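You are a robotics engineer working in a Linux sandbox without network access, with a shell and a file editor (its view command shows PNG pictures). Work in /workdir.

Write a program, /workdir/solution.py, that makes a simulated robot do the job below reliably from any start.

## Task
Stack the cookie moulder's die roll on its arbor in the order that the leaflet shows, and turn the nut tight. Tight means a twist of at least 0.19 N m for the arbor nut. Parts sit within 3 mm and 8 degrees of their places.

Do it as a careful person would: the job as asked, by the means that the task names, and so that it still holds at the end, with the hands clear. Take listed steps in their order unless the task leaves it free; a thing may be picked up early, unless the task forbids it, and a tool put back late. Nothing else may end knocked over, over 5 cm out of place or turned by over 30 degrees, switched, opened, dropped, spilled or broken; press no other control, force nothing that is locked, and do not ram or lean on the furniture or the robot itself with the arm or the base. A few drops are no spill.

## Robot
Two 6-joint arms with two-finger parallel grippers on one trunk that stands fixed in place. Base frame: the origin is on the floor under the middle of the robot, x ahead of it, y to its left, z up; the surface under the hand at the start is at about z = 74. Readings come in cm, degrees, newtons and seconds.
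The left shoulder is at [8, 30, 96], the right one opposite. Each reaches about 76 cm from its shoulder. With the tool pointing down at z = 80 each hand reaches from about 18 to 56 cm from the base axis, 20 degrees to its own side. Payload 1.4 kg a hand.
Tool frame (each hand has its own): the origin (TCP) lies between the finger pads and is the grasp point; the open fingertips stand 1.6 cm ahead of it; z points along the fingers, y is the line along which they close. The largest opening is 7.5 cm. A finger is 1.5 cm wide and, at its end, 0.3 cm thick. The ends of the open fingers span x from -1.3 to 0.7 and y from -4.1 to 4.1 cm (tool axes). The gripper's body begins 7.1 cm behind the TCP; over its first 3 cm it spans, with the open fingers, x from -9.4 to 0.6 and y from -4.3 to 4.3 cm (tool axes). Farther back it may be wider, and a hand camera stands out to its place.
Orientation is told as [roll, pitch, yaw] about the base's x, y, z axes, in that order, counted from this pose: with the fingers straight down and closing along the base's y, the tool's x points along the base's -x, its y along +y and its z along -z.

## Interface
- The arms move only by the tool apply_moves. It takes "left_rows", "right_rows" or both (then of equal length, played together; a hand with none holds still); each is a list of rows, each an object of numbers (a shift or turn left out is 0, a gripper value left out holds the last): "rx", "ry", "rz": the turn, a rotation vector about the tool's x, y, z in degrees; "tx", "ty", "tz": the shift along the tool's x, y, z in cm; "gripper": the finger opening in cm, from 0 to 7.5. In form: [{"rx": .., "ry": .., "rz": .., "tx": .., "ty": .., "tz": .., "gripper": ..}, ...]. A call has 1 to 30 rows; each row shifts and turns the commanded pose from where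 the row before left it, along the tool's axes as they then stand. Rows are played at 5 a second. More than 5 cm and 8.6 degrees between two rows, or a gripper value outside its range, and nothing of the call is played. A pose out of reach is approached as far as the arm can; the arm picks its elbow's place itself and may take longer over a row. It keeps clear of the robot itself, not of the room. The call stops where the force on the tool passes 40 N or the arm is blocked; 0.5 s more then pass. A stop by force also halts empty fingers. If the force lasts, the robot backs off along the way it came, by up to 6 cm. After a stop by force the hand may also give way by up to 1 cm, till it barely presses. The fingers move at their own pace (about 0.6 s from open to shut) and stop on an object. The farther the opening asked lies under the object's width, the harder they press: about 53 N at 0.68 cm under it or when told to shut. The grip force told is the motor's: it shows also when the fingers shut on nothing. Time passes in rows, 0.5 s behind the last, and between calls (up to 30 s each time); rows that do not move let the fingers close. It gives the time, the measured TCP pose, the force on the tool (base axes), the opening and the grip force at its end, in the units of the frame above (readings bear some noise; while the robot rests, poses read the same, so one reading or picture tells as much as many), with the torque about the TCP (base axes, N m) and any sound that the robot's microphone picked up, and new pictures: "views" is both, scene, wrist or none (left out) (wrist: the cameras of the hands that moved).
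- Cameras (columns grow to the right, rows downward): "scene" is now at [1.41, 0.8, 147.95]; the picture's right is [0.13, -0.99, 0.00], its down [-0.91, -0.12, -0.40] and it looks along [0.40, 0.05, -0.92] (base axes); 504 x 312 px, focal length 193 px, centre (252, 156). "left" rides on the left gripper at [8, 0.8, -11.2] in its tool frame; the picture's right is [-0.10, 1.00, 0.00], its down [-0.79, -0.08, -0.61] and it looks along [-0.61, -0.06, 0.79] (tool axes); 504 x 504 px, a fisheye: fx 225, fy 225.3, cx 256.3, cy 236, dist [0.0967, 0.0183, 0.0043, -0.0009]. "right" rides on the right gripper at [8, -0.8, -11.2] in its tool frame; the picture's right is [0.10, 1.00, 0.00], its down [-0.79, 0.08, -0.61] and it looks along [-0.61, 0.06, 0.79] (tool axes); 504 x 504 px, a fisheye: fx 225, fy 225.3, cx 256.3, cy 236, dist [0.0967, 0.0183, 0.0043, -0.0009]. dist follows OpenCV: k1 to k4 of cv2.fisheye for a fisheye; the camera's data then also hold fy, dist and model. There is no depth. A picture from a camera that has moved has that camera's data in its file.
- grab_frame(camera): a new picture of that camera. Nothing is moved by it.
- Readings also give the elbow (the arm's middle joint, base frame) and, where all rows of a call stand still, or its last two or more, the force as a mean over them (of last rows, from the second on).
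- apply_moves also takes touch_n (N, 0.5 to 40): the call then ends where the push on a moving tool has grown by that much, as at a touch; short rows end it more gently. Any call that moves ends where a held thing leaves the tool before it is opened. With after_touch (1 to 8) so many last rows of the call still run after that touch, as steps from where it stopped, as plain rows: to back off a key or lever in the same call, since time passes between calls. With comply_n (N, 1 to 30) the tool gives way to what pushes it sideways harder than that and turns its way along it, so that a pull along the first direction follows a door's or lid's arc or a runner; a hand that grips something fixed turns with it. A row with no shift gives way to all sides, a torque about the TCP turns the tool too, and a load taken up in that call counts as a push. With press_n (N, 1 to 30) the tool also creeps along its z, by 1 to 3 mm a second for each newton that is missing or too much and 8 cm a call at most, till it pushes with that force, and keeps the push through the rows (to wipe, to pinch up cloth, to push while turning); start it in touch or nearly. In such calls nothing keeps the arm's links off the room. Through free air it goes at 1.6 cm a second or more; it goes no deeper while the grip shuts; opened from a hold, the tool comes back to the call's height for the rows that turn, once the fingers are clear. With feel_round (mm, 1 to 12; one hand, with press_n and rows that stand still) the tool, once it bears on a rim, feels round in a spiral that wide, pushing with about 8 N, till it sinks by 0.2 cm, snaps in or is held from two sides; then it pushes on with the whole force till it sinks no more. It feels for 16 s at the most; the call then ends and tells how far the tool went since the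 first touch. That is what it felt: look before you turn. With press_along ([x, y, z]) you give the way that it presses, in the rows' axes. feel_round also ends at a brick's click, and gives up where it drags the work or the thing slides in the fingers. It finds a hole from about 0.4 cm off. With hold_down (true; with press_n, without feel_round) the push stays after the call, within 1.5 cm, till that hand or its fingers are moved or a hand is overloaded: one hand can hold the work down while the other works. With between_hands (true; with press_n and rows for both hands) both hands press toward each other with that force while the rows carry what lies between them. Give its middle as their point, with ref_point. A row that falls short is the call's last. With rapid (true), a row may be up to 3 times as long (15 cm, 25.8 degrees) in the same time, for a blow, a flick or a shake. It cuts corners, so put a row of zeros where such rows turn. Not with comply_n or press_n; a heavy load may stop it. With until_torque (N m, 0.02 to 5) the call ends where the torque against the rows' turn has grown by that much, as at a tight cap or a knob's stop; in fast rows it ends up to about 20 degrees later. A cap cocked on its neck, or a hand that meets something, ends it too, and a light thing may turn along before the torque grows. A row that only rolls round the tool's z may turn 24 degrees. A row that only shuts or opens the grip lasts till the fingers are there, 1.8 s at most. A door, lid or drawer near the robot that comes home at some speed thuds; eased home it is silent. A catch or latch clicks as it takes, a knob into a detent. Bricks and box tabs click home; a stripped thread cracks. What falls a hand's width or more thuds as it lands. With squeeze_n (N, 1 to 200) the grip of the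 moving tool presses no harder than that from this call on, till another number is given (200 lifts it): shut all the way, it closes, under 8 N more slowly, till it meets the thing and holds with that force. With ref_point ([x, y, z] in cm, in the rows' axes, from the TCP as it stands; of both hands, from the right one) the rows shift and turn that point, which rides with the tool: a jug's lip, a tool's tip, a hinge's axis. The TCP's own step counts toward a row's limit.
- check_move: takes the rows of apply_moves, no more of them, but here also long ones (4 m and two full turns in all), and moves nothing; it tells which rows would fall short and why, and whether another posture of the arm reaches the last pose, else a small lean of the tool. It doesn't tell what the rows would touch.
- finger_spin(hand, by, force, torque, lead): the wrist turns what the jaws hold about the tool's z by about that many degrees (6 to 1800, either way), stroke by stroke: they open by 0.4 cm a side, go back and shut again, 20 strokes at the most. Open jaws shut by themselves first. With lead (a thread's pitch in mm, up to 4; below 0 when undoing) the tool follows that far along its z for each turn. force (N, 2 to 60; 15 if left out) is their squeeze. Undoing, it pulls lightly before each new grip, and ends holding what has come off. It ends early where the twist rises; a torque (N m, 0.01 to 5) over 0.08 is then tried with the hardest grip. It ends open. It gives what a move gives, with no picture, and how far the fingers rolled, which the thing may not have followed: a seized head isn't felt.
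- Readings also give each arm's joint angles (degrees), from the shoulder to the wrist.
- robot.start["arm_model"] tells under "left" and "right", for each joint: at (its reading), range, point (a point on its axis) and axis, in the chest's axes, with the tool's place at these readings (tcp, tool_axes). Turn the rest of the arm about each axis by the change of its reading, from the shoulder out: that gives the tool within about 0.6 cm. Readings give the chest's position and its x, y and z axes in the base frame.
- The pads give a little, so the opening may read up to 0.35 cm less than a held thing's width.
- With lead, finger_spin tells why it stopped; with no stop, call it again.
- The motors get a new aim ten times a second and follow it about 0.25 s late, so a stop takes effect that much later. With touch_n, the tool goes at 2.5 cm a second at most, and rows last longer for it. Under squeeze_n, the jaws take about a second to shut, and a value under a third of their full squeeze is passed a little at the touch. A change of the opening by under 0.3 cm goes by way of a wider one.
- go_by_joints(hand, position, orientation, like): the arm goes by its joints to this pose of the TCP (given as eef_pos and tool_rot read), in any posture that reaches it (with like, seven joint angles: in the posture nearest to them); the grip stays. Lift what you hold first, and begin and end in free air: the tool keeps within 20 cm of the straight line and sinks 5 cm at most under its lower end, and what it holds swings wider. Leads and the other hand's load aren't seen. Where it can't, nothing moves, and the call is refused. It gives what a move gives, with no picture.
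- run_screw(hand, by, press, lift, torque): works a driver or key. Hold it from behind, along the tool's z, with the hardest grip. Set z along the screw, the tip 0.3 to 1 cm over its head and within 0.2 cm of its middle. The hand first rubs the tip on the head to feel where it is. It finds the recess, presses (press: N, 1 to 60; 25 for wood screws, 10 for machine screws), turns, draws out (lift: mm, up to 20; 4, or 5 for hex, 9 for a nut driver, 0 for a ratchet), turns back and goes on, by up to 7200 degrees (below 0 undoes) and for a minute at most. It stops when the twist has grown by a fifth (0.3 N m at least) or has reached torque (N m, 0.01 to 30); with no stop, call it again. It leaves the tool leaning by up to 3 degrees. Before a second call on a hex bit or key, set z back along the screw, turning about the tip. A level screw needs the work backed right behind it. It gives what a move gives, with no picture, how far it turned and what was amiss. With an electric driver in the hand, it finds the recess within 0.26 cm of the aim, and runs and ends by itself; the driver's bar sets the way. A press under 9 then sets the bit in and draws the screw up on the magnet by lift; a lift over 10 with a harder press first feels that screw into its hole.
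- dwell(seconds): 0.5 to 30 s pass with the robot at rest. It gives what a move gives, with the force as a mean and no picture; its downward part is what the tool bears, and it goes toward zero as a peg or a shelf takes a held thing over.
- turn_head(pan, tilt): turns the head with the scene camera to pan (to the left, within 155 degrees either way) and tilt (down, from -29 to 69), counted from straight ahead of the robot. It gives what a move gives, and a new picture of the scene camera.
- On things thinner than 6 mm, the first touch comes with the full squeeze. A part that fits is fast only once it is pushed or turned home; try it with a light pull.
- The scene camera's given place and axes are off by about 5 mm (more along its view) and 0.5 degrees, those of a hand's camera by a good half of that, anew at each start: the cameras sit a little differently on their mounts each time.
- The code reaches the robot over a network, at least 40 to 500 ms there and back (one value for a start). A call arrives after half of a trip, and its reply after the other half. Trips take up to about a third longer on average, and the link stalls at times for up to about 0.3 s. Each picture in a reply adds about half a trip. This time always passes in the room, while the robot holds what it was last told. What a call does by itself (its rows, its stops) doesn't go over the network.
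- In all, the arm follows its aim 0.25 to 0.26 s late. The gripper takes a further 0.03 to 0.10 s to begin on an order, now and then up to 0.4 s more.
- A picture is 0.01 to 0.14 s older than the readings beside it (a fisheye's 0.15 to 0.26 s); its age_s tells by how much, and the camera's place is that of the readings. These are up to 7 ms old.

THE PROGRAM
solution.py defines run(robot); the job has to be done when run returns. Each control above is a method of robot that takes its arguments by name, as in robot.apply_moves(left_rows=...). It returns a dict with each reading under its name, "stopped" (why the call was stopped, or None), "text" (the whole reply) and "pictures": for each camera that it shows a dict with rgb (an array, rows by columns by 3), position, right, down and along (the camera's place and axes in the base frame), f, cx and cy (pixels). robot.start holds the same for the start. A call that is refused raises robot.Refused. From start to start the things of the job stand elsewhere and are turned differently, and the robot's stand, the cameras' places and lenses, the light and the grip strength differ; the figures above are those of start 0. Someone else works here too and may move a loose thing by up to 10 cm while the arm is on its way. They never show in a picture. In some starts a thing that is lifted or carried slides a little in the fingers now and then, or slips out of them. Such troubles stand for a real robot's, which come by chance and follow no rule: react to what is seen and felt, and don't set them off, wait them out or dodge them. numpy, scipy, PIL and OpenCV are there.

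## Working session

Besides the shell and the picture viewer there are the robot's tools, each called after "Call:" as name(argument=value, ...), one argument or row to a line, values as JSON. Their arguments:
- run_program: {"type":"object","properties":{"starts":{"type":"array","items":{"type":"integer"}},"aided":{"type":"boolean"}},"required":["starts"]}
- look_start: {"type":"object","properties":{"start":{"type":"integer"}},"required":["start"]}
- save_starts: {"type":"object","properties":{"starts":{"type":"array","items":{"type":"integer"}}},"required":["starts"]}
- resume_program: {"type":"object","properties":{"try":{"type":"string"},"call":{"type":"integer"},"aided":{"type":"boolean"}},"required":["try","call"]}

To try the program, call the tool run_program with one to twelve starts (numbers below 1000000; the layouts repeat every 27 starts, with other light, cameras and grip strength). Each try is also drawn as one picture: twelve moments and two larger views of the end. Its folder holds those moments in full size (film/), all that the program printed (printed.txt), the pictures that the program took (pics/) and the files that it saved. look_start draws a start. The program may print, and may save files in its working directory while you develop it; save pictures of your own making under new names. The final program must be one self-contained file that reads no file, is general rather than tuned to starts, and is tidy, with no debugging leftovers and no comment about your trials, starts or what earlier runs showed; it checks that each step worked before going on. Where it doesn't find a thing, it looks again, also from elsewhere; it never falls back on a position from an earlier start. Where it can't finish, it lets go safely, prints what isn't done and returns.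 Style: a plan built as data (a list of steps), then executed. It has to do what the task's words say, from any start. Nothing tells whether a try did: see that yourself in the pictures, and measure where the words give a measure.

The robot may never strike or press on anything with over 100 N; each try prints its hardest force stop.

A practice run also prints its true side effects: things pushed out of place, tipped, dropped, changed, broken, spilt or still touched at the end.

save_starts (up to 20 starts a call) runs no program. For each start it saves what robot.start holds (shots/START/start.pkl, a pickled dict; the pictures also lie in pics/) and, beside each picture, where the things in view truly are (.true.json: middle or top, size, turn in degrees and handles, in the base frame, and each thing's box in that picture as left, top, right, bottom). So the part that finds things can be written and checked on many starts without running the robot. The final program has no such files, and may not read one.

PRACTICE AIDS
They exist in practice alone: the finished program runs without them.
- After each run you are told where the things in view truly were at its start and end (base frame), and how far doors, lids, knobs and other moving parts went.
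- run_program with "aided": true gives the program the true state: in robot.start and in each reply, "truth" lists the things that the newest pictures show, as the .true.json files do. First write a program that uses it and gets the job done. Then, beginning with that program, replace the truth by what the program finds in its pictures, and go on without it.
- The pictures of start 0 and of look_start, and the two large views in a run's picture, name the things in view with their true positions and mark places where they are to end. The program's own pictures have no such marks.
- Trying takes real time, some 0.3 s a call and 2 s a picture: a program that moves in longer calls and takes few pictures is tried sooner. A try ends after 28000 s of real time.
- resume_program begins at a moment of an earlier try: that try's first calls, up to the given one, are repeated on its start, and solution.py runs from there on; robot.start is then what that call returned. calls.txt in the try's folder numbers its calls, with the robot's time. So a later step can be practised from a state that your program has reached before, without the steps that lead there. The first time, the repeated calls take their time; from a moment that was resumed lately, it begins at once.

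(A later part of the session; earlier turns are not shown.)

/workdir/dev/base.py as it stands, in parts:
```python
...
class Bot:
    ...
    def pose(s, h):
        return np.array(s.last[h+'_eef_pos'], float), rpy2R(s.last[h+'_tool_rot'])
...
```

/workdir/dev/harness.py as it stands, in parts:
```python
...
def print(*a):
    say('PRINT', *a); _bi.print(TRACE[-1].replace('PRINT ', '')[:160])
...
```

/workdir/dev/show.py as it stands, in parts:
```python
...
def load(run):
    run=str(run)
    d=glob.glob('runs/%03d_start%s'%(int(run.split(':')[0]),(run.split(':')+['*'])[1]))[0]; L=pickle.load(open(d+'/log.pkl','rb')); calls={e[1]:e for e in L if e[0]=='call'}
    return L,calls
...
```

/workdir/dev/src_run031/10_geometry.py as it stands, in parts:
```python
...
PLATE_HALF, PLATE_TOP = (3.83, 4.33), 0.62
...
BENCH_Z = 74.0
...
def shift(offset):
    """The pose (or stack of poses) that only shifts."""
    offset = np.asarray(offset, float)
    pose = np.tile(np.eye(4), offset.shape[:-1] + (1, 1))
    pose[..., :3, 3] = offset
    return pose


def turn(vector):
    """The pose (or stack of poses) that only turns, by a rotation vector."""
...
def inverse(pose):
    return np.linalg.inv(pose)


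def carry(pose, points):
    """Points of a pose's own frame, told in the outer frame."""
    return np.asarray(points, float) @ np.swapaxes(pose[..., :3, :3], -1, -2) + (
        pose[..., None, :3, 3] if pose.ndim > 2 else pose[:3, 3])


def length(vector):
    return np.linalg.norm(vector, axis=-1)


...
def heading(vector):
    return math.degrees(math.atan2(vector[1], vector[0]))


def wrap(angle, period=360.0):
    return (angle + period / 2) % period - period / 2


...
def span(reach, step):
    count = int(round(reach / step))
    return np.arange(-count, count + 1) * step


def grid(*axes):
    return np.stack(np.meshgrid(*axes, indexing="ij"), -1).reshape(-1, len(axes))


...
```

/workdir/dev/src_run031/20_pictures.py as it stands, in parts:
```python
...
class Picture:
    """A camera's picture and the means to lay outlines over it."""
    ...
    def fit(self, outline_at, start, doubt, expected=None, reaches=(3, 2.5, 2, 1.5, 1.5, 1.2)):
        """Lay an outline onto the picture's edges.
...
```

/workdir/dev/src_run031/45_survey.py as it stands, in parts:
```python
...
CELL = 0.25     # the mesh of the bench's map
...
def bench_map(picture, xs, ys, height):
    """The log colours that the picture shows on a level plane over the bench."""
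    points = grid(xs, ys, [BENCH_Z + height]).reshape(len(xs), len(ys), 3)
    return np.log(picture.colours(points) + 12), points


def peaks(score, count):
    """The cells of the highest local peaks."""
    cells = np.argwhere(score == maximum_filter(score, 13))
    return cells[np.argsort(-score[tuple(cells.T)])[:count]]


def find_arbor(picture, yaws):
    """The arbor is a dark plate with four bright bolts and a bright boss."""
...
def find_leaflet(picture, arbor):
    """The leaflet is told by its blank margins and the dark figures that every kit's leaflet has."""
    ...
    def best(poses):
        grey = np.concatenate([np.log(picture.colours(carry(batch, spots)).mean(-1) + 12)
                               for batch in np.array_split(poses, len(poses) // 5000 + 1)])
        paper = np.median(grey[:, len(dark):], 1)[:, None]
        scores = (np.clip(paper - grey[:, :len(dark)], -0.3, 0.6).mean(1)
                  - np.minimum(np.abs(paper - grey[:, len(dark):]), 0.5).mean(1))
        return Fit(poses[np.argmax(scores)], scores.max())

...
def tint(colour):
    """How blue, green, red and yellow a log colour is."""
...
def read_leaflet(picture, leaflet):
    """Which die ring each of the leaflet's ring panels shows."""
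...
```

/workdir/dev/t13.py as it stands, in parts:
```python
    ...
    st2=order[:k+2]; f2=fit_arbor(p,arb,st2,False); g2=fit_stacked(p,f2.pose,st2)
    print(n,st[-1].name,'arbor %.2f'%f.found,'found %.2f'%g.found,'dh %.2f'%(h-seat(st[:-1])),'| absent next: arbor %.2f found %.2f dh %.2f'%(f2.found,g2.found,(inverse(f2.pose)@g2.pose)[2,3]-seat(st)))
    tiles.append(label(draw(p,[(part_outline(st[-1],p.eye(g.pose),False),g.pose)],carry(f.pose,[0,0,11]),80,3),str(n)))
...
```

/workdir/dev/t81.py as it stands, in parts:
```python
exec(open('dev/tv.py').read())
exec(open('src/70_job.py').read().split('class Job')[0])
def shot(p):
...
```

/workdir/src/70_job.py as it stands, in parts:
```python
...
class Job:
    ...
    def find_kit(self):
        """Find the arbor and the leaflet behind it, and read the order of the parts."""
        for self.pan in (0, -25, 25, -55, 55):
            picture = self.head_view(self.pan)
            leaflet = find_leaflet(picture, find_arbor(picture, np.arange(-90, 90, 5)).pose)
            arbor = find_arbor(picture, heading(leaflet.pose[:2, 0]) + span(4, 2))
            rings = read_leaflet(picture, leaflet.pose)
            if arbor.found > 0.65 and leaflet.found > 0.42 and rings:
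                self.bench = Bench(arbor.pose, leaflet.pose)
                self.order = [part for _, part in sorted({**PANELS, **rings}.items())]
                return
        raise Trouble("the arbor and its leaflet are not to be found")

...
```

Call:
run_program(
  starts=[885,912,939,880,907,870,897,869,868,834,835,836],
  aided=false,
)

```text
start 885: the program ran to its end; ended at 737 s after 339 calls; force stops 0; side effects: none; picture: runs/035_start885/film.png
truly, at the start (base frame, cm): drive gear middle [34.6, 14.8, 74.8], turned -84.0 degrees; spacer middle [50.2, -3.3, 74.6], turned -11.0 degrees; blue die ring middle [44.2, 16.2, 75.5], turned -103.0 degrees; spacer middle [60.9, 2.5, 74.6], turned 46.0 degrees; white die ring middle [56.5, 15.9, 75.5], turned -163.0 degrees; spacer middle [35.8, 5.9, 74.6], turned -178.0 degrees; green die ring middle [44.5, 31.2, 75.5], turned -79.0 degrees; end collar middle [32.8, 25.6, 74.7], turned 37.0 degrees; arbor nut middle [38.1, -15.9, 75.0], turned -19.0 degrees; striped cookie middle [37.1, 41.1, 75.9], turned 115.0 degrees; jam cookie middle [43.7, 41.1, 75.8], turned -78.0 degrees; jam cookie middle [49.8, 41.1, 75.8], turned -39.0 degrees; cocoa cookie middle [36.9, 48.1, 75.8], turned -147.0 degrees; cocoa cookie middle [43.6, 48.2, 75.8], turned -169.0 degrees; striped cookie middle [56.4, 41.2, 75.9], turned 71.0 degrees; cocoa cookie middle [50.2, 48.3, 75.8], turned 31.0 degrees
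truly, at the end (base frame, cm): drive gear middle [52.0, 6.0, 77.0], turned -90.0 degrees; spacer middle [52.0, 6.0, 86.8], turned -14.0 degrees; blue die ring middle [52.0, 6.0, 80.5], turned -89.0 degrees; white die ring middle [52.0, 6.0, 84.7], turned -147.0 degrees; spacer middle [52.0, 6.0, 82.6], turned -164.0 degrees; green die ring middle [52.0, 6.0, 88.9], turned -87.0 degrees; end collar middle [52.1, 6.0, 91.1], turned 68.0 degrees; arbor nut middle [52.0, 6.0, 92.9], turned 10.0 degrees; striped cookie middle [37.1, 41.1, 75.9], turned 115.0 degrees; cocoa cookie middle [36.9, 48.1, 75.8], turned -147.0 degrees; cocoa cookie middle [36.9, 55.1, 75.8], turned 87.0 degrees; jam cookie middle [43.7, 41.1, 75.8], turned -78.0 degrees; cocoa cookie middle [43.6, 48.2, 75.8], turned -169.0 degrees; jam cookie middle [43.5, 55.2, 75.8], turned 31.0 degrees; jam cookie middle [49.8, 41.1, 75.8], turned -39.0 degrees; cocoa cookie middle [50.2, 48.3, 75.8], turned 31.0 degrees
#169 320s put on the part of panel 7: the spacer is not where it was
#339 737s The die roll is stacked and its nut is tight.

start 912: the program ran to its end; ended at 674 s after 326 calls; force stops 0; side effects: none; picture: runs/035_start912/film.png
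truly, at the start (base frame, cm): drive gear middle [34.6, 14.8, 74.8], turned -84.0 degrees; spacer middle [50.2, -3.3, 74.6], turned -11.0 degrees; blue die ring middle [44.2, 16.2, 75.5], turned -103.0 degrees; spacer middle [60.9, 2.5, 74.6], turned 46.0 degrees; white die ring middle [56.5, 15.9, 75.5], turned -163.0 degrees; spacer middle [35.8, 5.9, 74.6], turned -178.0 degrees; green die ring middle [44.5, 31.2, 75.5], turned -79.0 degrees; end collar middle [32.8, 25.6, 74.7], turned 37.0 degrees; arbor nut middle [38.1, -15.9, 75.0], turned -19.0 degrees; striped cookie middle [37.1, 41.1, 75.9], turned 115.0 degrees; jam cookie middle [43.7, 41.1, 75.8], turned -78.0 degrees; jam cookie middle [49.8, 41.1, 75.8], turned -39.0 degrees; cocoa cookie middle [36.9, 48.1, 75.8], turned -147.0 degrees; cocoa cookie middle [43.6, 48.2, 75.8], turned -169.0 degrees; striped cookie middle [56.4, 41.2, 75.9], turned 71.0 degrees; cocoa cookie middle [50.2, 48.3, 75.8], turned 31.0 degrees
truly, at the end (base frame, cm): drive gear middle [52.0, 6.0, 77.0], turned -90.0 degrees; spacer middle [52.0, 6.0, 86.8], turned -47.0 degrees; blue die ring middle [52.0, 6.0, 80.5], turned -90.0 degrees; white die ring middle [52.0, 6.0, 84.7], turned -149.0 degrees; spacer middle [52.0, 6.0, 82.6], turned -163.0 degrees; green die ring middle [52.0, 6.0, 88.9], turned -91.0 degrees; end collar middle [52.0, 6.0, 91.1], turned 62.0 degrees; arbor nut middle [52.0, 6.0, 92.9], turned 11.0 degrees; striped cookie middle [37.1, 41.1, 75.9], turned 115.0 degrees; cocoa cookie middle [36.9, 48.1, 75.8], turned -147.0 degrees; cocoa cookie middle [36.9, 55.1, 75.8], turned 87.0 degrees; jam cookie middle [43.7, 41.1, 75.8], turned -78.0 degrees; cocoa cookie middle [43.6, 48.2, 75.8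], turned -169.0 degrees; jam cookie middle [43.5, 55.2, 75.8], turned 31.0 degrees; jam cookie middle [49.8, 41.1, 75.8], turned -39.0 degrees; cocoa cookie middle [50.2, 48.3, 75.8], turned 31.0 degrees
#58 134s put on the part of panel 3: the spacer is not where it was
#326 674s The die roll is stacked and its nut is tight.

start 939: the program ran to its end; ended at 637 s after 319 calls; force stops 0; side effects: none; picture: runs/035_start939/film.png
truly, at the start (base frame, cm): drive gear middle [34.6, 14.8, 74.8], turned -84.0 degrees; spacer middle [50.2, -3.3, 74.6], turned -11.0 degrees; blue die ring middle [44.2, 16.2, 75.5], turned -103.0 degrees; spacer middle [60.9, 2.5, 74.6], turned 46.0 degrees; white die ring middle [56.5, 15.9, 75.5], turned -163.0 degrees; spacer middle [35.8, 5.9, 74.6], turned -178.0 degrees; green die ring middle [44.5, 31.2, 75.5], turned -79.0 degrees; end collar middle [32.8, 25.6, 74.7], turned 37.0 degrees; arbor nut middle [38.1, -15.9, 75.0], turned -19.0 degrees; striped cookie middle [37.1, 41.1, 75.9], turned 115.0 degrees; jam cookie middle [43.7, 41.1, 75.8], turned -78.0 degrees; jam cookie middle [49.8, 41.1, 75.8], turned -39.0 degrees; cocoa cookie middle [36.9, 48.1, 75.8], turned -147.0 degrees; cocoa cookie middle [43.6, 48.2, 75.8], turned -169.0 degrees; striped cookie middle [56.4, 41.2, 75.9], turned 71.0 degrees; cocoa cookie middle [50.2, 48.3, 75.8], turned 31.0 degrees
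truly, at the end (base frame, cm): drive gear middle [52.0, 6.0, 77.0], turned -90.0 degrees; spacer middle [52.0, 6.0, 82.6], turned -46.0 degrees; blue die ring middle [52.0, 6.0, 80.5], turned -90.0 degrees; spacer middle [52.0, 6.1, 86.8], turned 63.0 degrees; white die ring middle [52.0, 6.0, 84.7], turned -152.0 degrees; green die ring middle [52.0, 6.0, 88.9], turned -90.0 degrees; end collar middle [52.0, 6.1, 91.1], turned 61.0 degrees; arbor nut middle [52.0, 6.0, 92.9], turned 11.0 degrees; striped cookie middle [37.1, 41.1, 75.9], turned 115.0 degrees; cocoa cookie middle [36.9, 48.1, 75.8], turned -147.0 degrees; cocoa cookie middle [36.9, 55.1, 75.8], turned 87.0 degrees; jam cookie middle [43.7, 41.1, 75.8], turned -78.0 degrees; cocoa cookie middle [43.6, 48.2, 75.8], turned -169.0 degrees; jam cookie middle [43.5, 55.2, 75.8], turned 31.0 degrees; jam cookie middle [49.8, 41.1, 75.8], turned -39.0 degrees; cocoa cookie middle [50.2, 48.3, 75.8], turned 31.0 degrees
#19 55s free the parts that the stack would wall in: the spacer is not where it was
#319 637s The die roll is stacked and its nut is tight.

start 880: the program ran to its end; ended at 676 s after 337 calls; force stops 0; side effects: none; picture: runs/035_start880/film.png
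truly, at the start (base frame, cm): drive gear middle [34.1, 7.5, 74.8], turned 153.0 degrees; spacer middle [48.3, -12.3, 74.6], turned 81.0 degrees; blue die ring middle [34.6, 16.6, 75.5], turned 158.0 degrees; spacer middle [60.4, 4.6, 74.6], turned 17.0 degrees; white die ring middle [42.9, 3.0, 75.5], turned -104.0 degrees; spacer middle [58.9, -2.5, 74.6], turned 175.0 degrees; green die ring middle [45.3, 16.9, 75.5], turned 112.0 degrees; end collar middle [40.2, -5.9, 74.7], turned 124.0 degrees; arbor nut middle [56.3, 15.3, 75.0], turned 62.0 degrees; striped cookie middle [37.1, 41.1, 75.9], turned 115.0 degrees; jam cookie middle [43.7, 41.1, 75.8], turned -78.0 degrees; jam cookie middle [49.8, 41.1, 75.8], turned -39.0 degrees; cocoa cookie middle [36.9, 48.1, 75.8], turned -147.0 degrees; cocoa cookie middle [43.6, 48.2, 75.8], turned -169.0 degrees; striped cookie middle [56.4, 41.2, 75.9], turned 71.0 degrees; cocoa cookie middle [50.2, 48.3, 75.8], turned 31.0 degrees
truly, at the end (base frame, cm): drive gear middle [52.0, 6.0, 77.0], turned -150.0 degrees; blue die ring middle [52.0, 6.0, 80.5], turned 150.0 degrees; spacer middle [52.0, 6.0, 82.6], turned -4.0 degrees; white die ring middle [52.0, 6.0, 84.7], turned -90.0 degrees; spacer middle [52.0, 6.1, 86.8], turned -176.0 degrees; green die ring middle [52.0, 6.0, 88.9], turned 89.0 degrees; end collar middle [52.0, 6.0, 91.1], turned 144.0 degrees; arbor nut middle [52.0, 6.0, 92.9], turned 19.0 degrees; cocoa cookie middle [36.9, 48.1, 75.8], turned -147.0 degrees; striped cookie middle [37.1, 41.1, 75.9], turned 115.0 degrees; cocoa cookie middle [36.9, 55.1, 75.8], turned 87.0 degrees; cocoa cookie middle [43.6, 48.2, 75.8], turned -169.0 degrees; jam cookie middle [43.7, 41.1, 75.8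], turned -78.0 degrees; jam cookie middle [43.5, 55.2, 75.8], turned 31.0 degrees; jam cookie middle [49.8, 41.1, 75.8], turned -39.0 degrees; cocoa cookie middle [50.2, 48.3, 75.8], turned 31.0 degrees
#337 676s The die roll is stacked and its nut is tight.

start 907: the program ran to its end; ended at 716 s after 339 calls; force stops 0; side effects: none; picture: runs/035_start907/film.png
truly, at the start (base frame, cm): drive gear middle [34.1, 7.5, 74.8], turned 153.0 degrees; spacer middle [48.3, -12.3, 74.6], turned 81.0 degrees; blue die ring middle [34.6, 16.6, 75.5], turned 158.0 degrees; spacer middle [60.4, 4.6, 74.6], turned 17.0 degrees; white die ring middle [42.9, 3.0, 75.5], turned -104.0 degrees; spacer middle [58.9, -2.5, 74.6], turned 175.0 degrees; green die ring middle [45.3, 16.9, 75.5], turned 112.0 degrees; end collar middle [40.2, -5.9, 74.7], turned 124.0 degrees; arbor nut middle [56.3, 15.3, 75.0], turned 62.0 degrees; striped cookie middle [37.1, 41.1, 75.9], turned 115.0 degrees; jam cookie middle [43.7, 41.1, 75.8], turned -78.0 degrees; jam cookie middle [49.8, 41.1, 75.8], turned -39.0 degrees; cocoa cookie middle [36.9, 48.1, 75.8], turned -147.0 degrees; cocoa cookie middle [43.6, 48.2, 75.8], turned -169.0 degrees; striped cookie middle [56.4, 41.2, 75.9], turned 71.0 degrees; cocoa cookie middle [50.2, 48.3, 75.8], turned 31.0 degrees
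truly, at the end (base frame, cm): drive gear middle [52.0, 6.0, 77.0], turned -150.0 degrees; blue die ring middle [52.0, 6.0, 80.5], turned -150.0 degrees; spacer middle [52.1, 6.1, 82.6], turned 1.0 degrees; white die ring middle [52.0, 6.0, 84.7], turned -88.0 degrees; spacer middle [52.0, 6.0, 86.8], turned -175.0 degrees; green die ring middle [52.0, 6.0, 88.9], turned 90.0 degrees; end collar middle [51.9, 6.0, 91.1], turned 143.0 degrees; arbor nut middle [52.0, 6.0, 92.9], turned -23.0 degrees; cocoa cookie middle [36.9, 48.1, 75.8], turned -147.0 degrees; striped cookie middle [37.1, 41.1, 75.9], turned 115.0 degrees; cocoa cookie middle [36.9, 55.1, 75.8], turned 87.0 degrees; cocoa cookie middle [43.6, 48.2, 75.8], turned -169.0 degrees; jam cookie middle [43.7, 41.1, 75.8], turned -78.0 degrees; jam cookie middle [43.5, 55.2, 75.8], turned 31.0 degrees; jam cookie middle [49.8, 41.1, 75.8], turned -39.0 degrees; cocoa cookie middle [50.2, 48.3, 75.8], turned 31.0 degrees
#339 716s The die roll is stacked and its nut is tight.

start 870: the program ran to its end; ended at 806 s after 359 calls; force stops 0; side effects: none; picture: runs/035_start870/film.png
truly, at the start (base frame, cm): drive gear middle [32.4, -1.8, 74.8], turned 16.0 degrees; spacer middle [52.5, -17.6, 74.6], turned 152.0 degrees; blue die ring middle [57.3, 17.9, 75.5], turned 64.0 degrees; spacer middle [40.5, -12.8, 74.6], turned -152.0 degrees; white die ring middle [47.9, 26.3, 75.5], turned -83.0 degrees; spacer middle [59.6, 2.8, 74.6], turned -128.0 degrees; green die ring middle [40.5, -0.3, 75.5], turned 180.0 degrees; end collar middle [54.1, -8.7, 74.7], turned -75.0 degrees; arbor nut middle [45.5, 13.9, 75.0], turned -34.0 degrees; striped cookie middle [37.1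, 36.1, 75.9], turned 115.0 degrees; jam cookie middle [43.7, 36.1, 75.8], turned -78.0 degrees; jam cookie middle [49.8, 36.1, 75.8], turned -39.0 degrees; cocoa cookie middle [36.9, 43.1, 75.8], turned -147.0 degrees; cocoa cookie middle [43.6, 43.2, 75.8], turned -169.0 degrees; cocoa cookie middle [50.2, 43.3, 75.8], turned 31.0 degrees; striped cookie middle [56.4, 36.2, 75.9], turned 71.0 degrees
truly, at the end (base frame, cm): drive gear middle [52.0, 1.0, 77.0], turned -30.0 degrees; spacer middle [52.0, 1.1, 86.8], turned 172.0 degrees; blue die ring middle [52.0, 1.0, 80.5], turned 29.0 degrees; white die ring middle [52.0, 1.0, 84.7], turned -88.0 degrees; spacer middle [52.1, 1.0, 82.6], turned -103.0 degrees; green die ring middle [52.0, 1.0, 88.9], turned 150.0 degrees; end collar middle [51.9, 1.0, 91.1], turned -94.0 degrees; arbor nut middle [52.0, 1.0, 92.9], turned -49.0 degrees; cocoa cookie middle [36.9, 43.1, 75.8], turned -147.0 degrees; cocoa cookie middle [36.9, 50.1, 75.8], turned 87.0 degrees; striped cookie middle [37.1, 36.1, 75.9], turned 115.0 degrees; cocoa cookie middle [43.6, 43.2, 75.8], turned -169.0 degrees; jam cookie middle [43.5, 50.2, 75.8], turned 31.0 degrees; jam cookie middle [43.7, 36.1, 75.8], turned -78.0 degrees; stop pin middle [56.0, 58.2, 84.8], turned 180.0 degrees; cocoa cookie middle [50.2, 43.3, 75.8], turned 31.0 degrees
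#359 806s The die roll is stacked and its nut is tight.

start 897: the program ran to its end; ended at 827 s after 370 calls; force stops 0; side effects: none; picture: runs/035_start897/film.png
truly, at the start (base frame, cm): drive gear middle [32.4, -1.8, 74.8], turned 16.0 degrees; spacer middle [52.5, -17.6, 74.6], turned 152.0 degrees; blue die ring middle [57.3, 17.9, 75.5], turned 64.0 degrees; spacer middle [40.5, -12.8, 74.6], turned -152.0 degrees; white die ring middle [47.9, 26.3, 75.5], turned -83.0 degrees; spacer middle [59.6, 2.8, 74.6], turned -128.0 degrees; green die ring middle [40.5, -0.3, 75.5], turned 180.0 degrees; end collar middle [54.1, -8.7, 74.7], turned -75.0 degrees; arbor nut middle [45.5, 13.9, 75.0], turned -34.0 degrees; striped cookie middle [37.1, 36.1, 75.9], turned 115.0 degrees; jam cookie middle [43.7, 36.1, 75.8], turned -78.0 degrees; jam cookie middle [49.8, 36.1, 75.8], turned -39.0 degrees; cocoa cookie middle [36.9, 43.1, 75.8], turned -147.0 degrees; cocoa cookie middle [43.6, 43.2, 75.8], turned -169.0 degrees; cocoa cookie middle [50.2, 43.3, 75.8], turned 31.0 degrees; striped cookie middle [56.4, 36.2, 75.9], turned 71.0 degrees
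truly, at the end (base frame, cm): drive gear middle [52.0, 1.0, 77.0], turned 30.0 degrees; spacer middle [52.0, 1.0, 86.8], turned 172.0 degrees; blue die ring middle [52.0, 1.0, 80.5], turned 30.0 degrees; spacer middle [52.1, 1.0, 78.4], turned -156.0 degrees; white die ring middle [52.0, 1.0, 84.7], turned -89.0 degrees; spacer middle [52.0, 1.0, 82.6], turned -104.0 degrees; green die ring middle [52.0, 1.0, 88.9], turned 150.0 degrees; end collar middle [52.0, 1.0, 91.1], turned -99.0 degrees; arbor nut middle [52.0, 1.0, 92.9], turned -47.0 degrees; cocoa cookie middle [36.9, 43.1, 75.8], turned -147.0 degrees; cocoa cookie middle [36.9, 50.1, 75.8], turned 87.0 degrees; striped cookie middle [37.1, 36.1, 75.9], turned 115.0 degrees; cocoa cookie middle [43.6, 43.2, 75.8], turned -169.0 degrees; jam cookie middle [43.5, 50.2, 75.8], turned 31.0 degrees; jam cookie middle [43.7, 36.1, 75.8], turned -78.0 degrees; stop pin middle [56.0, 58.2, 84.8], turned 180.0 degrees
#41 115s put on the part of panel 2: the drive gear is not where it was
#370 827s The die roll is stacked and its nut is tight.

start 869: the program ran to its end; ended at 749 s after 385 calls; force stops 0; side effects: none; picture: runs/035_start869/film.png
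truly, at the start (base frame, cm): drive gear middle [42.3, 0.5, 74.8], turned 145.0 degrees; spacer middle [34.4, -14.2, 74.6], turned 170.0 degrees; blue die ring middle [51.4, 15.9, 75.5], turned 150.0 degrees; spacer middle [43.4, 22.3, 74.6], turned -74.0 degrees; white die ring middle [37.7, 13.7, 75.5], turned 174.0 degrees; spacer middle [57.9, -18.9, 74.6], turned -88.0 degrees; green die ring middle [33.5, 2.3, 75.5], turned 110.0 degrees; end collar middle [44.1, -9.3, 74.7], turned 180.0 degrees; arbor nut middle [59.2, -3.9, 75.0], turned 117.0 degrees; striped cookie middle [37.1, 36.1, 75.9], turned 115.0 degrees; jam cookie middle [43.7, 36.1, 75.8], turned -78.0 degrees; jam cookie middle [49.8, 36.1, 75.8], turned -39.0 degrees; cocoa cookie middle [36.9, 43.1, 75.8], turned -147.0 degrees; cocoa cookie middle [43.6, 43.2, 75.8], turned -169.0 degrees; cocoa cookie middle [50.2, 43.3, 75.8], turned 31.0 degrees; cookie board middle [50.0, 43.2, 74.5], turned -90.0 degrees
truly, at the end (base frame, cm): drive gear middle [52.0, 1.0, 77.0], turned 150.0 degrees; spacer middle [52.0, 1.0, 78.4], turned -168.0 degrees; blue die ring middle [52.0, 1.0, 80.5], turned 150.0 degrees; spacer middle [52.1, 1.0, 82.6], turned -85.0 degrees; white die ring middle [52.0, 1.0, 84.7], turned 147.0 degrees; spacer middle [52.1, 1.0, 86.8], turned -54.0 degrees; green die ring middle [52.0, 1.0, 88.9], turned 91.0 degrees; end collar middle [52.0, 1.0, 91.1], turned -175.0 degrees; arbor nut middle [52.0, 1.0, 92.9], turned 71.0 degrees; cocoa cookie middle [36.9, 43.1, 75.8], turned -147.0 degrees; cocoa cookie middle [36.9, 50.1, 75.8], turned 87.0 degrees; striped cookie middle [37.1, 36.1, 75.9], turned 115.0 degrees; cocoa cookie middle [43.6, 43.2, 75.8],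 turned -169.0 degrees; jam cookie middle [43.5, 50.2, 75.8], turned 31.0 degrees; jam cookie middle [43.7, 36.1, 75.8], turned -78.0 degrees; stop pin middle [56.0, 58.2, 84.8], turned 180.0 degrees
#385 749s The die roll is stacked and its nut is tight.

start 868: the program ran to its end; ended at 765 s after 336 calls; force stops 0; side effects: none; picture: runs/035_start868/film.png
truly, at the start (base frame, cm): drive gear middle [32.7, 10.5, 74.8], turned 2.0 degrees; spacer middle [55.6, -6.5, 74.6], turned -4.0 degrees; blue die ring middle [47.5, 15.1, 75.5], turned -118.0 degrees; spacer middle [40.9, 6.9, 74.6], turned 11.0 degrees; white die ring middle [52.8, 6.1, 75.5], turned -104.0 degrees; spacer middle [44.1, -15.4, 74.6], turned -112.0 degrees; green die ring middle [31.2, -4.2, 75.5], turned 114.0 degrees; end collar middle [40.3, -1.3, 74.7], turned -26.0 degrees; arbor nut middle [31.0, -16.1, 75.0], turned -129.0 degrees; jam cookie middle [38.7, 31.1, 75.8], turned -78.0 degrees; jam cookie middle [44.8, 31.1, 75.8], turned -39.0 degrees; striped cookie middle [32.1, 31.1, 75.9], turned 115.0 degrees; cocoa cookie middle [38.6, 38.2, 75.8], turned -169.0 degrees; cocoa cookie middle [45.2, 38.3, 75.8], turned 31.0 degrees; cookie board middle [45.0, 38.2, 74.5], turned -90.0 degrees; cocoa cookie middle [31.9, 38.1, 75.8], turned -147.0 degrees
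truly, at the end (base frame, cm): drive gear middle [47.0, -4.0, 77.0], turned -30.0 degrees; blue die ring middle [47.0, -4.0, 80.5], turned -150.0 degrees; spacer middle [47.1, -4.0, 82.6], turned -8.0 degrees; white die ring middle [47.0, -4.0, 84.7], turned -91.0 degrees; spacer middle [47.0, -3.9, 78.4], turned -91.0 degrees; green die ring middle [47.0, -4.0, 88.9], turned 150.0 degrees; end collar middle [47.0, -3.9, 91.1], turned -60.0 degrees; arbor nut middle [47.0, -4.0, 92.9], turned -109.0 degrees; cocoa cookie middle [31.9, 45.1, 75.8], turned 87.0 degrees; cocoa cookie middle [31.9, 38.1, 75.8], turned -147.0 degrees; stop pin middle [51.0, 53.2, 84.8], turned 180.0 degrees; jam cookie middle [38.5, 45.2, 75.8], turned 31.0 degrees; cocoa cookie middle [38.6, 38.2, 75.8], turned -169.0 degrees; striped cookie middle [32.1, 31.1, 75.9], turned 115.0 degrees; jam cookie middle [38.7, 31.1, 75.8], turned -78.0 degrees; jam cookie middle [45.2, 45.4, 75.8], turned -73.0 degrees
#336 765s The die roll is stacked and its nut is tight.

start 834: the program ran to its end; ended at 170 s after 46 calls; force stops 0; side effects: none; picture: runs/035_start834/film.png
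truly, at the start (base frame, cm): drive gear middle [46.0, -9.7, 74.8], turned 44.0 degrees; spacer middle [54.9, -29.6, 74.6], turned 77.0 degrees; blue die ring middle [67.7, -17.3, 75.5], turned -175.0 degrees; spacer middle [54.2, -18.4, 74.6], turned -110.0 degrees; white die ring middle [47.4, -35.9, 75.5], turned -176.0 degrees; spacer middle [36.5, -37.1, 74.6], turned -12.0 degrees; green die ring middle [55.0, -3.1, 75.5], turned -91.0 degrees; end collar middle [29.2, -21.7, 74.7], turned 87.0 degrees; arbor nut middle [38.4, -20.9, 75.0], turned -133.0 degrees; leaflet middle [58.3, -47.2, 87.3], turned -136.0 degrees; cocoa cookie middle [63.7, 11.4, 75.8], turned 168.0 degrees; striped cookie middle [58.8, 6.4, 75.9], turned 70.0 degrees; cocoa cookie middle [68.6, 16.4, 75.8], turned 42.0 degrees; jam cookie middle [63.5, 1.7, 75.8], turned -123.0 degrees; cocoa cookie middle [68.5, 6.8, 75.8], turned 146.0 degrees; jam cookie middle [73.3, 11.8, 75.8], turned -14.0 degrees
truly, at the end (base frame, cm): drive gear middle [46.0, -9.7, 74.8], turned 44.0 degrees; spacer middle [54.9, -29.6, 74.6], turned 77.0 degrees; blue die ring middle [67.7, -17.3, 75.5], turned -175.0 degrees; spacer middle [54.2, -18.4, 74.6], turned -110.0 degrees; white die ring middle [47.4, -35.9, 75.5], turned -176.0 degrees; spacer middle [36.5, -37.1, 74.6], turned -12.0 degrees; green die ring middle [55.0, -3.1, 75.5], turned -91.0 degrees; end collar middle [29.2, -21.7, 74.7], turned 87.0 degrees; arbor nut middle [38.4, -20.9, 75.0], turned -133.0 degrees; leaflet middle [58.3, -47.2, 87.3], turned -136.0 degrees
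#11 31s find the arbor and read the leaflet: the arbor and its leaflet are not to be found
#16 51s find the arbor and read the leaflet: the arbor and its leaflet are not to be found
#21 70s find the arbor and read the leaflet: the arbor and its leaflet are not to be found
#26 90s find the arbor and read the leaflet: the arbor and its leaflet are not to be found
#31 110s find the arbor and read the leaflet: the arbor and its leaflet are not to be found
#36 130s find the arbor and read the leaflet: the arbor and its leaflet are not to be found
#41 150s find the arbor and read the leaflet: the arbor and its leaflet are not to be found
#46 170s find the arbor and read the leaflet: the arbor and its leaflet are not to be found
#46 170s Not done: find the arbor and read the leaflet; find the loose parts; free the parts that the stack would wall in; put on the part of panel 2; put on th

start 835: the program ran to its end; ended at 628 s after 322 calls; force stops 0; side effects: none; picture: runs/035_start835/film.png
truly, at the start (base frame, cm): drive gear middle [44.2, 10.9, 74.8], turned -101.0 degrees; spacer middle [38.0, -10.3, 74.6], turned -140.0 degrees; blue die ring middle [49.4, 21.0, 75.5], turned 39.0 degrees; spacer middle [56.9, -5.2, 74.6], turned -150.0 degrees; white die ring middle [48.0, -20.1, 75.5], turned -180.0 degrees; spacer middle [29.3, -9.2, 74.6], turned 172.0 degrees; green die ring middle [35.7, 2.7, 75.5], turned 71.0 degrees; end collar middle [33.5, -19.8, 74.7], turned -8.0 degrees; arbor nut middle [45.7, -12.4, 75.0], turned 80.0 degrees; jam cookie middle [38.7, 36.1, 75.8], turned -78.0 degrees; jam cookie middle [44.8, 36.1, 75.8], turned -39.0 degrees; striped cookie middle [32.1, 36.1, 75.9], turned 115.0 degrees; striped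 cookie middle [51.4, 36.2, 75.9], turned 71.0 degrees; cocoa cookie middle [38.6, 43.2, 75.8], turned -169.0 degrees; cocoa cookie middle [45.2, 43.3, 75.8], turned 31.0 degrees; cocoa cookie middle [31.9, 43.1, 75.8], turned -147.0 degrees
truly, at the end (base frame, cm): drive gear middle [47.0, 1.0, 77.0], turned -90.0 degrees; spacer middle [47.0, 1.1, 82.6], turned -125.0 degrees; blue die ring middle [47.0, 1.0, 80.5], turned 29.0 degrees; spacer middle [47.0, 1.0, 86.8], turned -150.0 degrees; white die ring middle [47.0, 1.0, 84.7], turned 149.0 degrees; green die ring middle [47.0, 1.0, 88.9], turned 33.0 degrees; end collar middle [47.0, 1.0, 91.1], turned -20.0 degrees; arbor nut middle [47.0, 1.0, 92.9], turned 89.0 degrees; cocoa cookie middle [31.9, 43.1, 75.8], turned -147.0 degrees; cocoa cookie middle [31.9, 50.1, 75.8], turned 87.0 degrees; striped cookie middle [32.1, 36.1, 75.9], turned 115.0 degrees; cocoa cookie middle [38.6, 43.2, 75.8], turned -169.0 degrees; jam cookie middle [38.5, 50.2, 75.8], turned 31.0 degrees; stop pin middle [51.0, 58.2, 84.8], turned 180.0 degrees; jam cookie middle [38.7, 36.1, 75.8], turned -78.0 degrees; cocoa cookie middle [45.2, 43.3, 75.8], turned 31.0 degrees
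#22 50s put on the part of panel 2: the left arm was stopped: stopped in row 8 (left hand): the held thing left the tool; the commanded pose is now the measured
#322 628s The die roll is stacked and its nut is tight.

start 836: the program ran to its end; ended at 584 s after 293 calls; force stops 0; side effects: none; picture: runs/035_start836/film.png
truly, at the start (base frame, cm): drive gear middle [47.6, 23.1, 74.8], turned -165.0 degrees; spacer middle [32.3, 19.4, 74.6], turned 93.0 degrees; blue die ring middle [36.4, 30.8, 75.5], turned 94.0 degrees; spacer middle [53.5, -0.7, 74.6], turned -32.0 degrees; white die ring middle [60.5, 27.5, 75.5], turned 156.0 degrees; spacer middle [41.2, 2.0, 74.6], turned 13.0 degrees; green die ring middle [56.2, 36.6, 75.5], turned -76.0 degrees; end collar middle [41.0, 9.6, 74.7], turned 141.0 degrees; arbor nut middle [39.2, -7.0, 75.0], turned -166.0 degrees; striped cookie middle [37.1, 46.1, 75.9], turned 115.0 degrees; jam cookie middle [43.7, 46.1, 75.8], turned -78.0 degrees; jam cookie middle [49.8, 46.1, 75.8], turned -39.0 degrees; striped cookie middle [56.4, 46.2, 75.9], turned 71.0 degrees; cocoa cookie middle [36.9, 53.1, 75.8], turned -147.0 degrees; cocoa cookie middle [43.6, 53.2, 75.8], turned -169.0 degrees; cocoa cookie middle [50.2, 53.3, 75.8], turned 31.0 degrees
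truly, at the end (base frame, cm): drive gear middle [52.0, 11.0, 77.0], turned 150.0 degrees; spacer middle [51.9, 11.0, 82.6], turned 123.0 degrees; blue die ring middle [52.0, 11.0, 80.5], turned 30.0 degrees; spacer middle [52.0, 11.0, 86.8], turned -47.0 degrees; white die ring middle [52.0, 11.0, 84.7], turned 151.0 degrees; spacer middle [51.9, 11.1, 78.4], turned 63.0 degrees; green die ring middle [52.0, 11.0, 88.9], turned -90.0 degrees; end collar middle [52.0, 11.0, 91.1], turned 155.0 degrees; arbor nut middle [52.0, 11.0, 92.9], turned -142.0 degrees; striped cookie middle [37.1, 46.1, 75.9], turned 115.0 degrees; cocoa cookie middle [36.9, 53.1, 75.8], turned -147.0 degrees; jam cookie middle [43.7, 46.1, 75.8], turned -78.0 degrees; cocoa cookie middle [36.9, 60.1, 75.8], turned 87.0 degrees; cocoa cookie middle [43.6, 53.2, 75.8], turned -169.0 degrees; jam cookie middle [43.5, 60.2, 75.8], turned 31.0 degrees; jam cookie middle [49.8, 46.1, 75.8], turned -39.0 degrees
#293 584s The die roll is stacked and its nut is tight.
```

```bash
cd /workdir; sed -n '1,96p' src/45_survey.py; ls runs/035_start834/pics | head -20; cat > dev/t85.py <<'E'
exec(open('dev/tv.py').read())
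def shot(p):
    j=json.load(open(p+'.json')); j['rgb']=np.array(Image.open(p+'.png').convert('RGB')); return j
for f in sorted(glob.glob('runs/035_start834/pics/*_scene.png'))[1:6]:
    p=Picture(shot(f[:-4])); a0=find_arbor(p,np.arange(-90,90,5)); l=find_leaflet(p,a0.pose); a=find_arbor(p,heading(l.pose[:2,0])+span(4,2)); r=read_leaflet(p,l.pose)
    print(f[-13:],'a0 %.2f'%a0.found,a0.pose[:2,3],'%.0f'%heading(a0.pose[:2,0]),'leaflet %.2f'%l.found,l.pose[:2,3],'%.0f'%heading(l.pose[:2,0]),'arbor %.2f'%a.found,a.pose[:2,3],r and [x.name for x in r.values()])
E
python3 dev/t85.py; python3 dev/sheet.py $(ls runs/035_start834/pics/*_scene.png | sed -n '2,5p') -c 2 -s 1.3 -o v/a.png
```

```text
# ---------------------------------------------------------------- the view from the head

CELL = 0.25     # the mesh of the bench's map
LEAST_SCORE, FAIR_SCORE, SURE_SCORE = 0.4, 0.65, 0.76


def bench_map(picture, xs, ys, height):
    """The log colours that the picture shows on a level plane over the bench."""
    points = grid(xs, ys, [BENCH_Z + height]).reshape(len(xs), len(ys), 3)
    return np.log(picture.colours(points) + 12), points


def peaks(score, count):
    """The cells of the highest local peaks."""
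    cells = np.argwhere(score == maximum_filter(score, 13))
    return cells[np.argsort(-score[tuple(cells.T)])[:count]]


def find_arbor(picture, yaws):
    """The arbor is a dark plate with four bright bolts and a bright boss."""
    colours, points = bench_map(picture, np.arange(15, 85, CELL), np.arange(-65, 65, CELL), PLATE_TOP + 0.3)
    grey, steps, scores = np.ascontiguousarray(colours.min(-1)), span(6.5, CELL), []
    for yaw in yaws:
        local = np.abs(carry(turn(-yaw * Z), grid(steps, steps, [0]))[:, :2])
        bright = (length(local - BOLT_HALF) < BOLT_RADIUS + 0.1) | (length(local) < BOSS_RADIUS - 0.2)
        model = np.where(bright, 0.6, np.where((local < PLATE_HALF).all(-1), -0.3, 0)).reshape(len(steps), -1)
        model = cv2.GaussianBlur(model.astype(np.float32), (0, 0), 1)
        scores.append(np.pad(cv2.matchTemplate(grey, model, cv2.TM_CCOEFF_NORMED), len(steps) // 2))
    scores, fits = np.array(scores), []
    for row, column in peaks(scores.max(0), 100):
        start = standing(*points[row, column, :2], yaws[np.argmax(scores[:, row, column])])
        pose = picture.fit(lambda eye: foot_outline(eye, []), start, (0.01, 0.01, 2, 1, 1, 0.01),
                           reaches=(1.5, 1.2, 1.2)).pose
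        edges = picture.scores(foot_outline(picture.eye(pose), []), pose[None], 0.5)[0]
        fits.append(Fit(standing(*pose[:2, 3], heading(pose[:2, 0])), edges + scores[:, row, column].max()))
    return max(fits, key=lambda fit: fit.found)


def on_leaflet(spots):
    """Points of the leaflet's frame, from how far left of its middle and up its sheet they are."""
    return carry(turn(LEAFLET_LEAN * Y), np.c_[np.zeros(len(spots)), spots])


def panel(number):
    """The middle of the part that one of the leaflet's twelve panels shows."""
    return np.array([15.3 - 10.2 * ((number - 1) % 4), 22.9 - 8.6 * ((number - 1) // 4)])


def find_leaflet(picture, arbor):
    """The leaflet is told by its blank margins and the dark figures that every kit's leaflet has."""
    frame = grid([-3.2, 0, 3.2], [-3.6, -0.9, 1.8])
    dark = np.concatenate([panel(12) + np.delete(frame, 4, 0), panel(2) + grid([-1.6, 0, 1.6], [0]),
                           panel(9) + grid([-1.6, 0, 1.6], [0]), panel(11) + grid([0], [-3.5, -2, 1, 2]),
                           [panel(1) - [0, 3.3], panel(10)]])
    blank = np.concatenate([panel(number) + grid([-3.3, 3.3], [-1, 0.7]) for number in range(1, 12)]
                           + [panel(12) + grid([-4.7, 4.7], [-2.5, 0.7])])
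    spots = on_leaflet(np.concatenate([dark, blank]))

    def best(poses):
        grey = np.concatenate([np.log(picture.colours(carry(batch, spots)).mean(-1) + 12)
                               for batch in np.array_split(poses, len(poses) // 5000 + 1)])
        paper = np.median(grey[:, len(dark):], 1)[:, None]
        scores = (np.clip(paper - grey[:, :len(dark)], -0.3, 0.6).mean(1)
                  - np.minimum(np.abs(paper - grey[:, len(dark):]), 0.5).mean(1))
        return Fit(poses[np.argmax(scores)], scores.max())

    sides = np.array([yaw for yaw in range(0, 360, 90) if (arbor @ turn(yaw * Z))[0, 0] > 0.1])
    yaws = (sides[:, None] + span(12, 2)).reshape(-1, 1)
    rough = best((arbor @ turn(yaws * Z)[:, None] @ shift(grid(np.arange(6, 28), span(20, 1), [0]))).reshape(-1, 4, 4))
    spins = turn(span(2, 0.5)[:, None] * Z)[:, None]
    return best((rough.pose @ spins @ shift(grid(span(1, 0.25), span(1, 0.25), [0]))).reshape(-1, 4, 4))


def tint(colour):
    """How blue, green, red and yellow a log colour is."""
    red, green, blue = np.moveaxis(colour, -1, 0)
    return {BLUE: blue - red - np.maximum(green - blue, 0) * 3,
            GREEN: 2 * green - red - blue - np.maximum(np.maximum(red, blue) - green + 0.1, 0) * 5,
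            COLLAR: red - green - np.abs(green - blue),
            NUT: green - blue - np.maximum(red - green - 0.35, 0) - np.maximum(green - red, 0) * 5}


def read_leaflet(picture, leaflet):
    """Which die ring each of the leaflet's ring panels shows."""
    tints = {}
    for number in RING_PANELS:
        ring, paper = (np.log(np.median(picture.colours(carry(leaflet, on_leaflet(panel(number) + spots))), 0) + 12)
                       for spots in (grid(span(1.2, 0.6), span(0.8, 0.4)), grid([-3.3, 3.3], span(1, 0.5))))
        tints[number] = tint(ring - paper)
    shown = {max(tints, key=lambda number: tints[number][ring]): ring for ring in (BLUE, GREEN)}
    if len(shown) < 2 or any(tints[number][ring] < 0.25 for number, ring in shown.items()):
        return None
    return {number: shown.get(number, WHITE) for number in RING_PANELS}

000_left.json
000_left.png
000_right.json
000_right.png
000_scene.json
000_scene.png
009_scene.json
009_scene.png
010_scene.json
010_scene.png
011_scene.json
011_scene.png
012_scene.json
012_scene.png
013_scene.json
013_scene.png
014_scene.json
014_scene.png
015_scene.json
015_scene.png
009_scene.png a0 0.57 [ 45.1  -54.29] 43 leaflet 0.23 [ 68.63 -65.15] -46 arbor 0.83 [ 45.35 -28.29] None
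010_scene.png a0 0.51 [ 45.62 -54.43] 43 leaflet 0.27 [ 71.05 -67.51] -37 arbor 0.75 [ 45.81 -28.5 ] None
011_scene.png a0 0.63 [ 44.65 -54.29] 43 leaflet 0.18 [ 58.82 -55.38] 34 arbor 0.72 [ 44.65 -54.27] None
012_scene.png a0 0.48 [60.65  6.99] 45 leaflet 0.22 [ 67.5  -25.84] -43 arbor 0.48 [ 40.18 -20.58] None
013_scene.png a0 0.49 [58.85  7.09] 45 leaflet 0.23 [ 66.24 -24.04] -46 arbor 0.92 [ 44.4  -28.46] None
```

View /workdir/v/a.png

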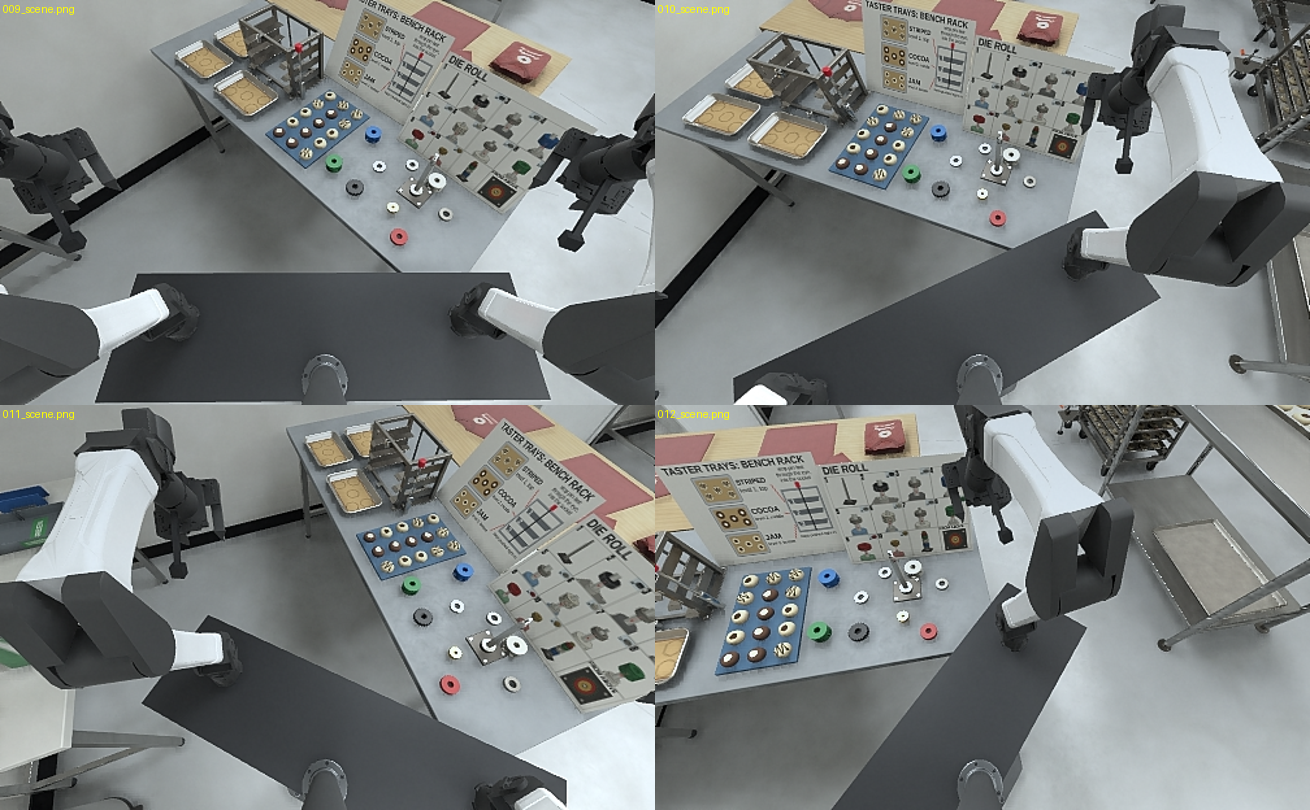

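```bash
cd /workdir; cp -r src dev/src_run035; python3 - <<'E'
def sub(f,a,b):
    s=open(f).read(); assert s.count(a)==1,(f,a,s.count(a)); open(f,'w').write(s.replace(a,b))
S='src/45_survey.py'
sub(S,'''def find_arbor(picture, yaws):
    """The arbor is a dark plate with four bright bolts and a bright boss."""
    colours, points = bench_map(picture, np.arange(15, 85, CELL), np.arange(-65, 65, CELL), PLATE_TOP + 0.3)
    grey, steps, scores = np.ascontiguousarray(colours.min(-1)), span(6.5, CELL), []
''','''def find_arbor(picture, leaflet):
    """The arbor stands before the leaflet, on a plate with four bright bolts and a bright boss."""
    x, y, _ = carry(leaflet, -17 * X)
    colours, points = bench_map(picture, x + span(30, CELL), y + span(30, CELL), PLATE_TOP + 0.3)
    grey, steps, scores = np.ascontiguousarray(colours.min(-1)), span(6.5, CELL), []
    yaws = heading(leaflet[:2, 0]) + span(4, 2)
''')
sub(S,'''    for row, column in peaks(scores.max(0), 100):
''','''    before = carry(inverse(leaflet), points)[..., 0] < -5
    for row, column in peaks(np.where(before, scores.max(0), -1), 100):
''')
sub(S,'def find_leaflet(picture, arbor):','def find_leaflet(picture):')
s=open(S).read(); a=s.index('    def best(poses):'); b=s.index('def tint(')
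s=s[:a]+'''    def scores(poses):
        grey = np.concatenate([np.log(picture.colours(carry(batch, spots)).mean(-1) + 12)
                               for batch in np.array_split(poses, len(poses) // 5000 + 1)])
        paper = np.median(grey[:, len(dark):], 1)[:, None]
        return (np.clip(paper - grey[:, :len(dark)], -0.3, 0.6).mean(1)
                - np.minimum(np.abs(paper - grey[:, len(dark):]), 0.5).mean(1))

    poses = shift(grid(np.arange(25, 95, 1.5), span(69, 1.5), [BENCH_Z]))[:, None] @ turn(span(76, 4)[:, None] * Z)
    for reach, count in ((1.0, 40), (0.5, 5)):
        poses = poses.reshape(-1, 4, 4)
        nudges = grid(span(reach, reach / 2), span(reach, reach / 2), [0], span(2 * reach, reach))
        poses = poses[np.argsort(-scores(poses))[:count], None] @ shift(nudges[:, :3]) @ turn(nudges[:, 3:] * Z)
    return max(map(Fit, poses.reshape(-1, 4, 4), scores(poses.reshape(-1, 4, 4))), key=lambda fit: fit.found)


'''+s[b:]
open(S,'w').write(s)
sub('src/70_job.py','''            leaflet = find_leaflet(picture, find_arbor(picture, np.arange(-90, 90, 5)).pose)
            arbor = find_arbor(picture, heading(leaflet.pose[:2, 0]) + span(4, 2))
''','''            leaflet = find_leaflet(picture)
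            arbor = find_arbor(picture, leaflet.pose)
''')
E
cat > dev/t86.py <<'E'
exec(open('dev/tv.py').read())
from multiprocessing import Pool
def shot(p):
    j=json.load(open(p+'.json')); j['rgb']=np.array(Image.open(p+'.png').convert('RGB')); return j
LAY=pickle.load(open('dev/layouts.pkl','rb'))
def one(x):
    s,f=x; p=Picture(shot(f[:-4])); t=time.time(); l=find_leaflet(p); t1=time.time()-t; a=find_arbor(p,l.pose); r=read_leaflet(p,l.pose); A,L=LAY[s%27][:2]
    rel=lambda a,l:(inverse(a)@l)
    return (s,f,l.found,a.found,length(a.pose[:2,3]-A[:2,3]),length((rel(a.pose,l.pose)-rel(A,L))[:2,3]),wrap(heading(a.pose[:2,0])-heading(A[:2,0])),r and ''.join(x.name[0] for x in r.values()),t1,time.time()-t)
if __name__=='__main__':
    F={}
    if sys.argv[1]=='runs':
        for d in sorted(glob.glob('runs/0*')):
            fs=sorted(glob.glob(d+'/pics/*_scene.png'))
            if int(d[5:8])>=16 and int(d[5:8]) not in (33,34) and len(fs)>1 and int(fs[1].split('/')[-1][:3])<13: F[int(d.split('start')[1])]=fs[1]
        X=list(F.items())+[(834,f) for f in sorted(glob.glob('runs/035_start834/pics/*_scene.png'))[2:6]]
    else: X=[(s,f'shots/{s}/pics/000_scene.png') for s in range(int(sys.argv[1]),int(sys.argv[2]))]
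    R=Pool(2).map(one,X); pickle.dump(R,open('dev/kit.pkl','wb'))
    good=[r for r in R if r[2]>.42 and r[3]>.65 and r[7]=='bwg' and r[4]<4 and r[5]<1.5 and abs(r[6])<3]
    G=np.array([r[2:7]+r[8:] for r in good]); print(len(good),'of',len(R),'min',G.min(0),'\n5%',np.percentile(G,5,0),'\nmax',G.max(0))
    for r in R:
        if r not in good or r[0]==834: print(r[0],r[1][-13:],np.array(r[2:7]),r[7])
E
time OMP_NUM_THREADS=1 OPENBLAS_NUM_THREADS=1 python3 dev/t86.py runs
```

```text
multiprocessing.pool.RemoteTraceback: 
"""
Traceback (most recent call last):
  File "/workdir/dev/t86.py", line 7, in one
    s,f=x; p=Picture(shot(f[:-4])); t=time.time(); l=find_leaflet(p); t1=time.time()-t; a=find_arbor(p,l.pose); r=read_leaflet(p,l.pose); A,L=LAY[s%27][:2]
                                                                                          ~~~~~~~~~~^^^^^^^^^^
  File "<string>", line 680, in find_arbor
  File "<string>", line 84, in carry
ValueError: matmul: Input operand 1 has a mismatch in its core dimension 0, with gufunc signature (n?,k),(k,m?)->(n?,m?) (size 3 is different from 0)
"""

The above exception was the direct cause of the following exception:

Traceback (most recent call last):
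  File "/workdir/dev/t86.py", line 18, in <module>
    R=Pool(2).map(one,X); pickle.dump(R,open('dev/kit.pkl','wb'))
ValueError: matmul: Input operand 1 has a mismatch in its core dimension 0, with gufunc signature (n?,k),(k,m?)->(n?,m?) (size 3 is different from 0)

real	0m8.279s
user	0m13.677s
sys	0m1.563s
```

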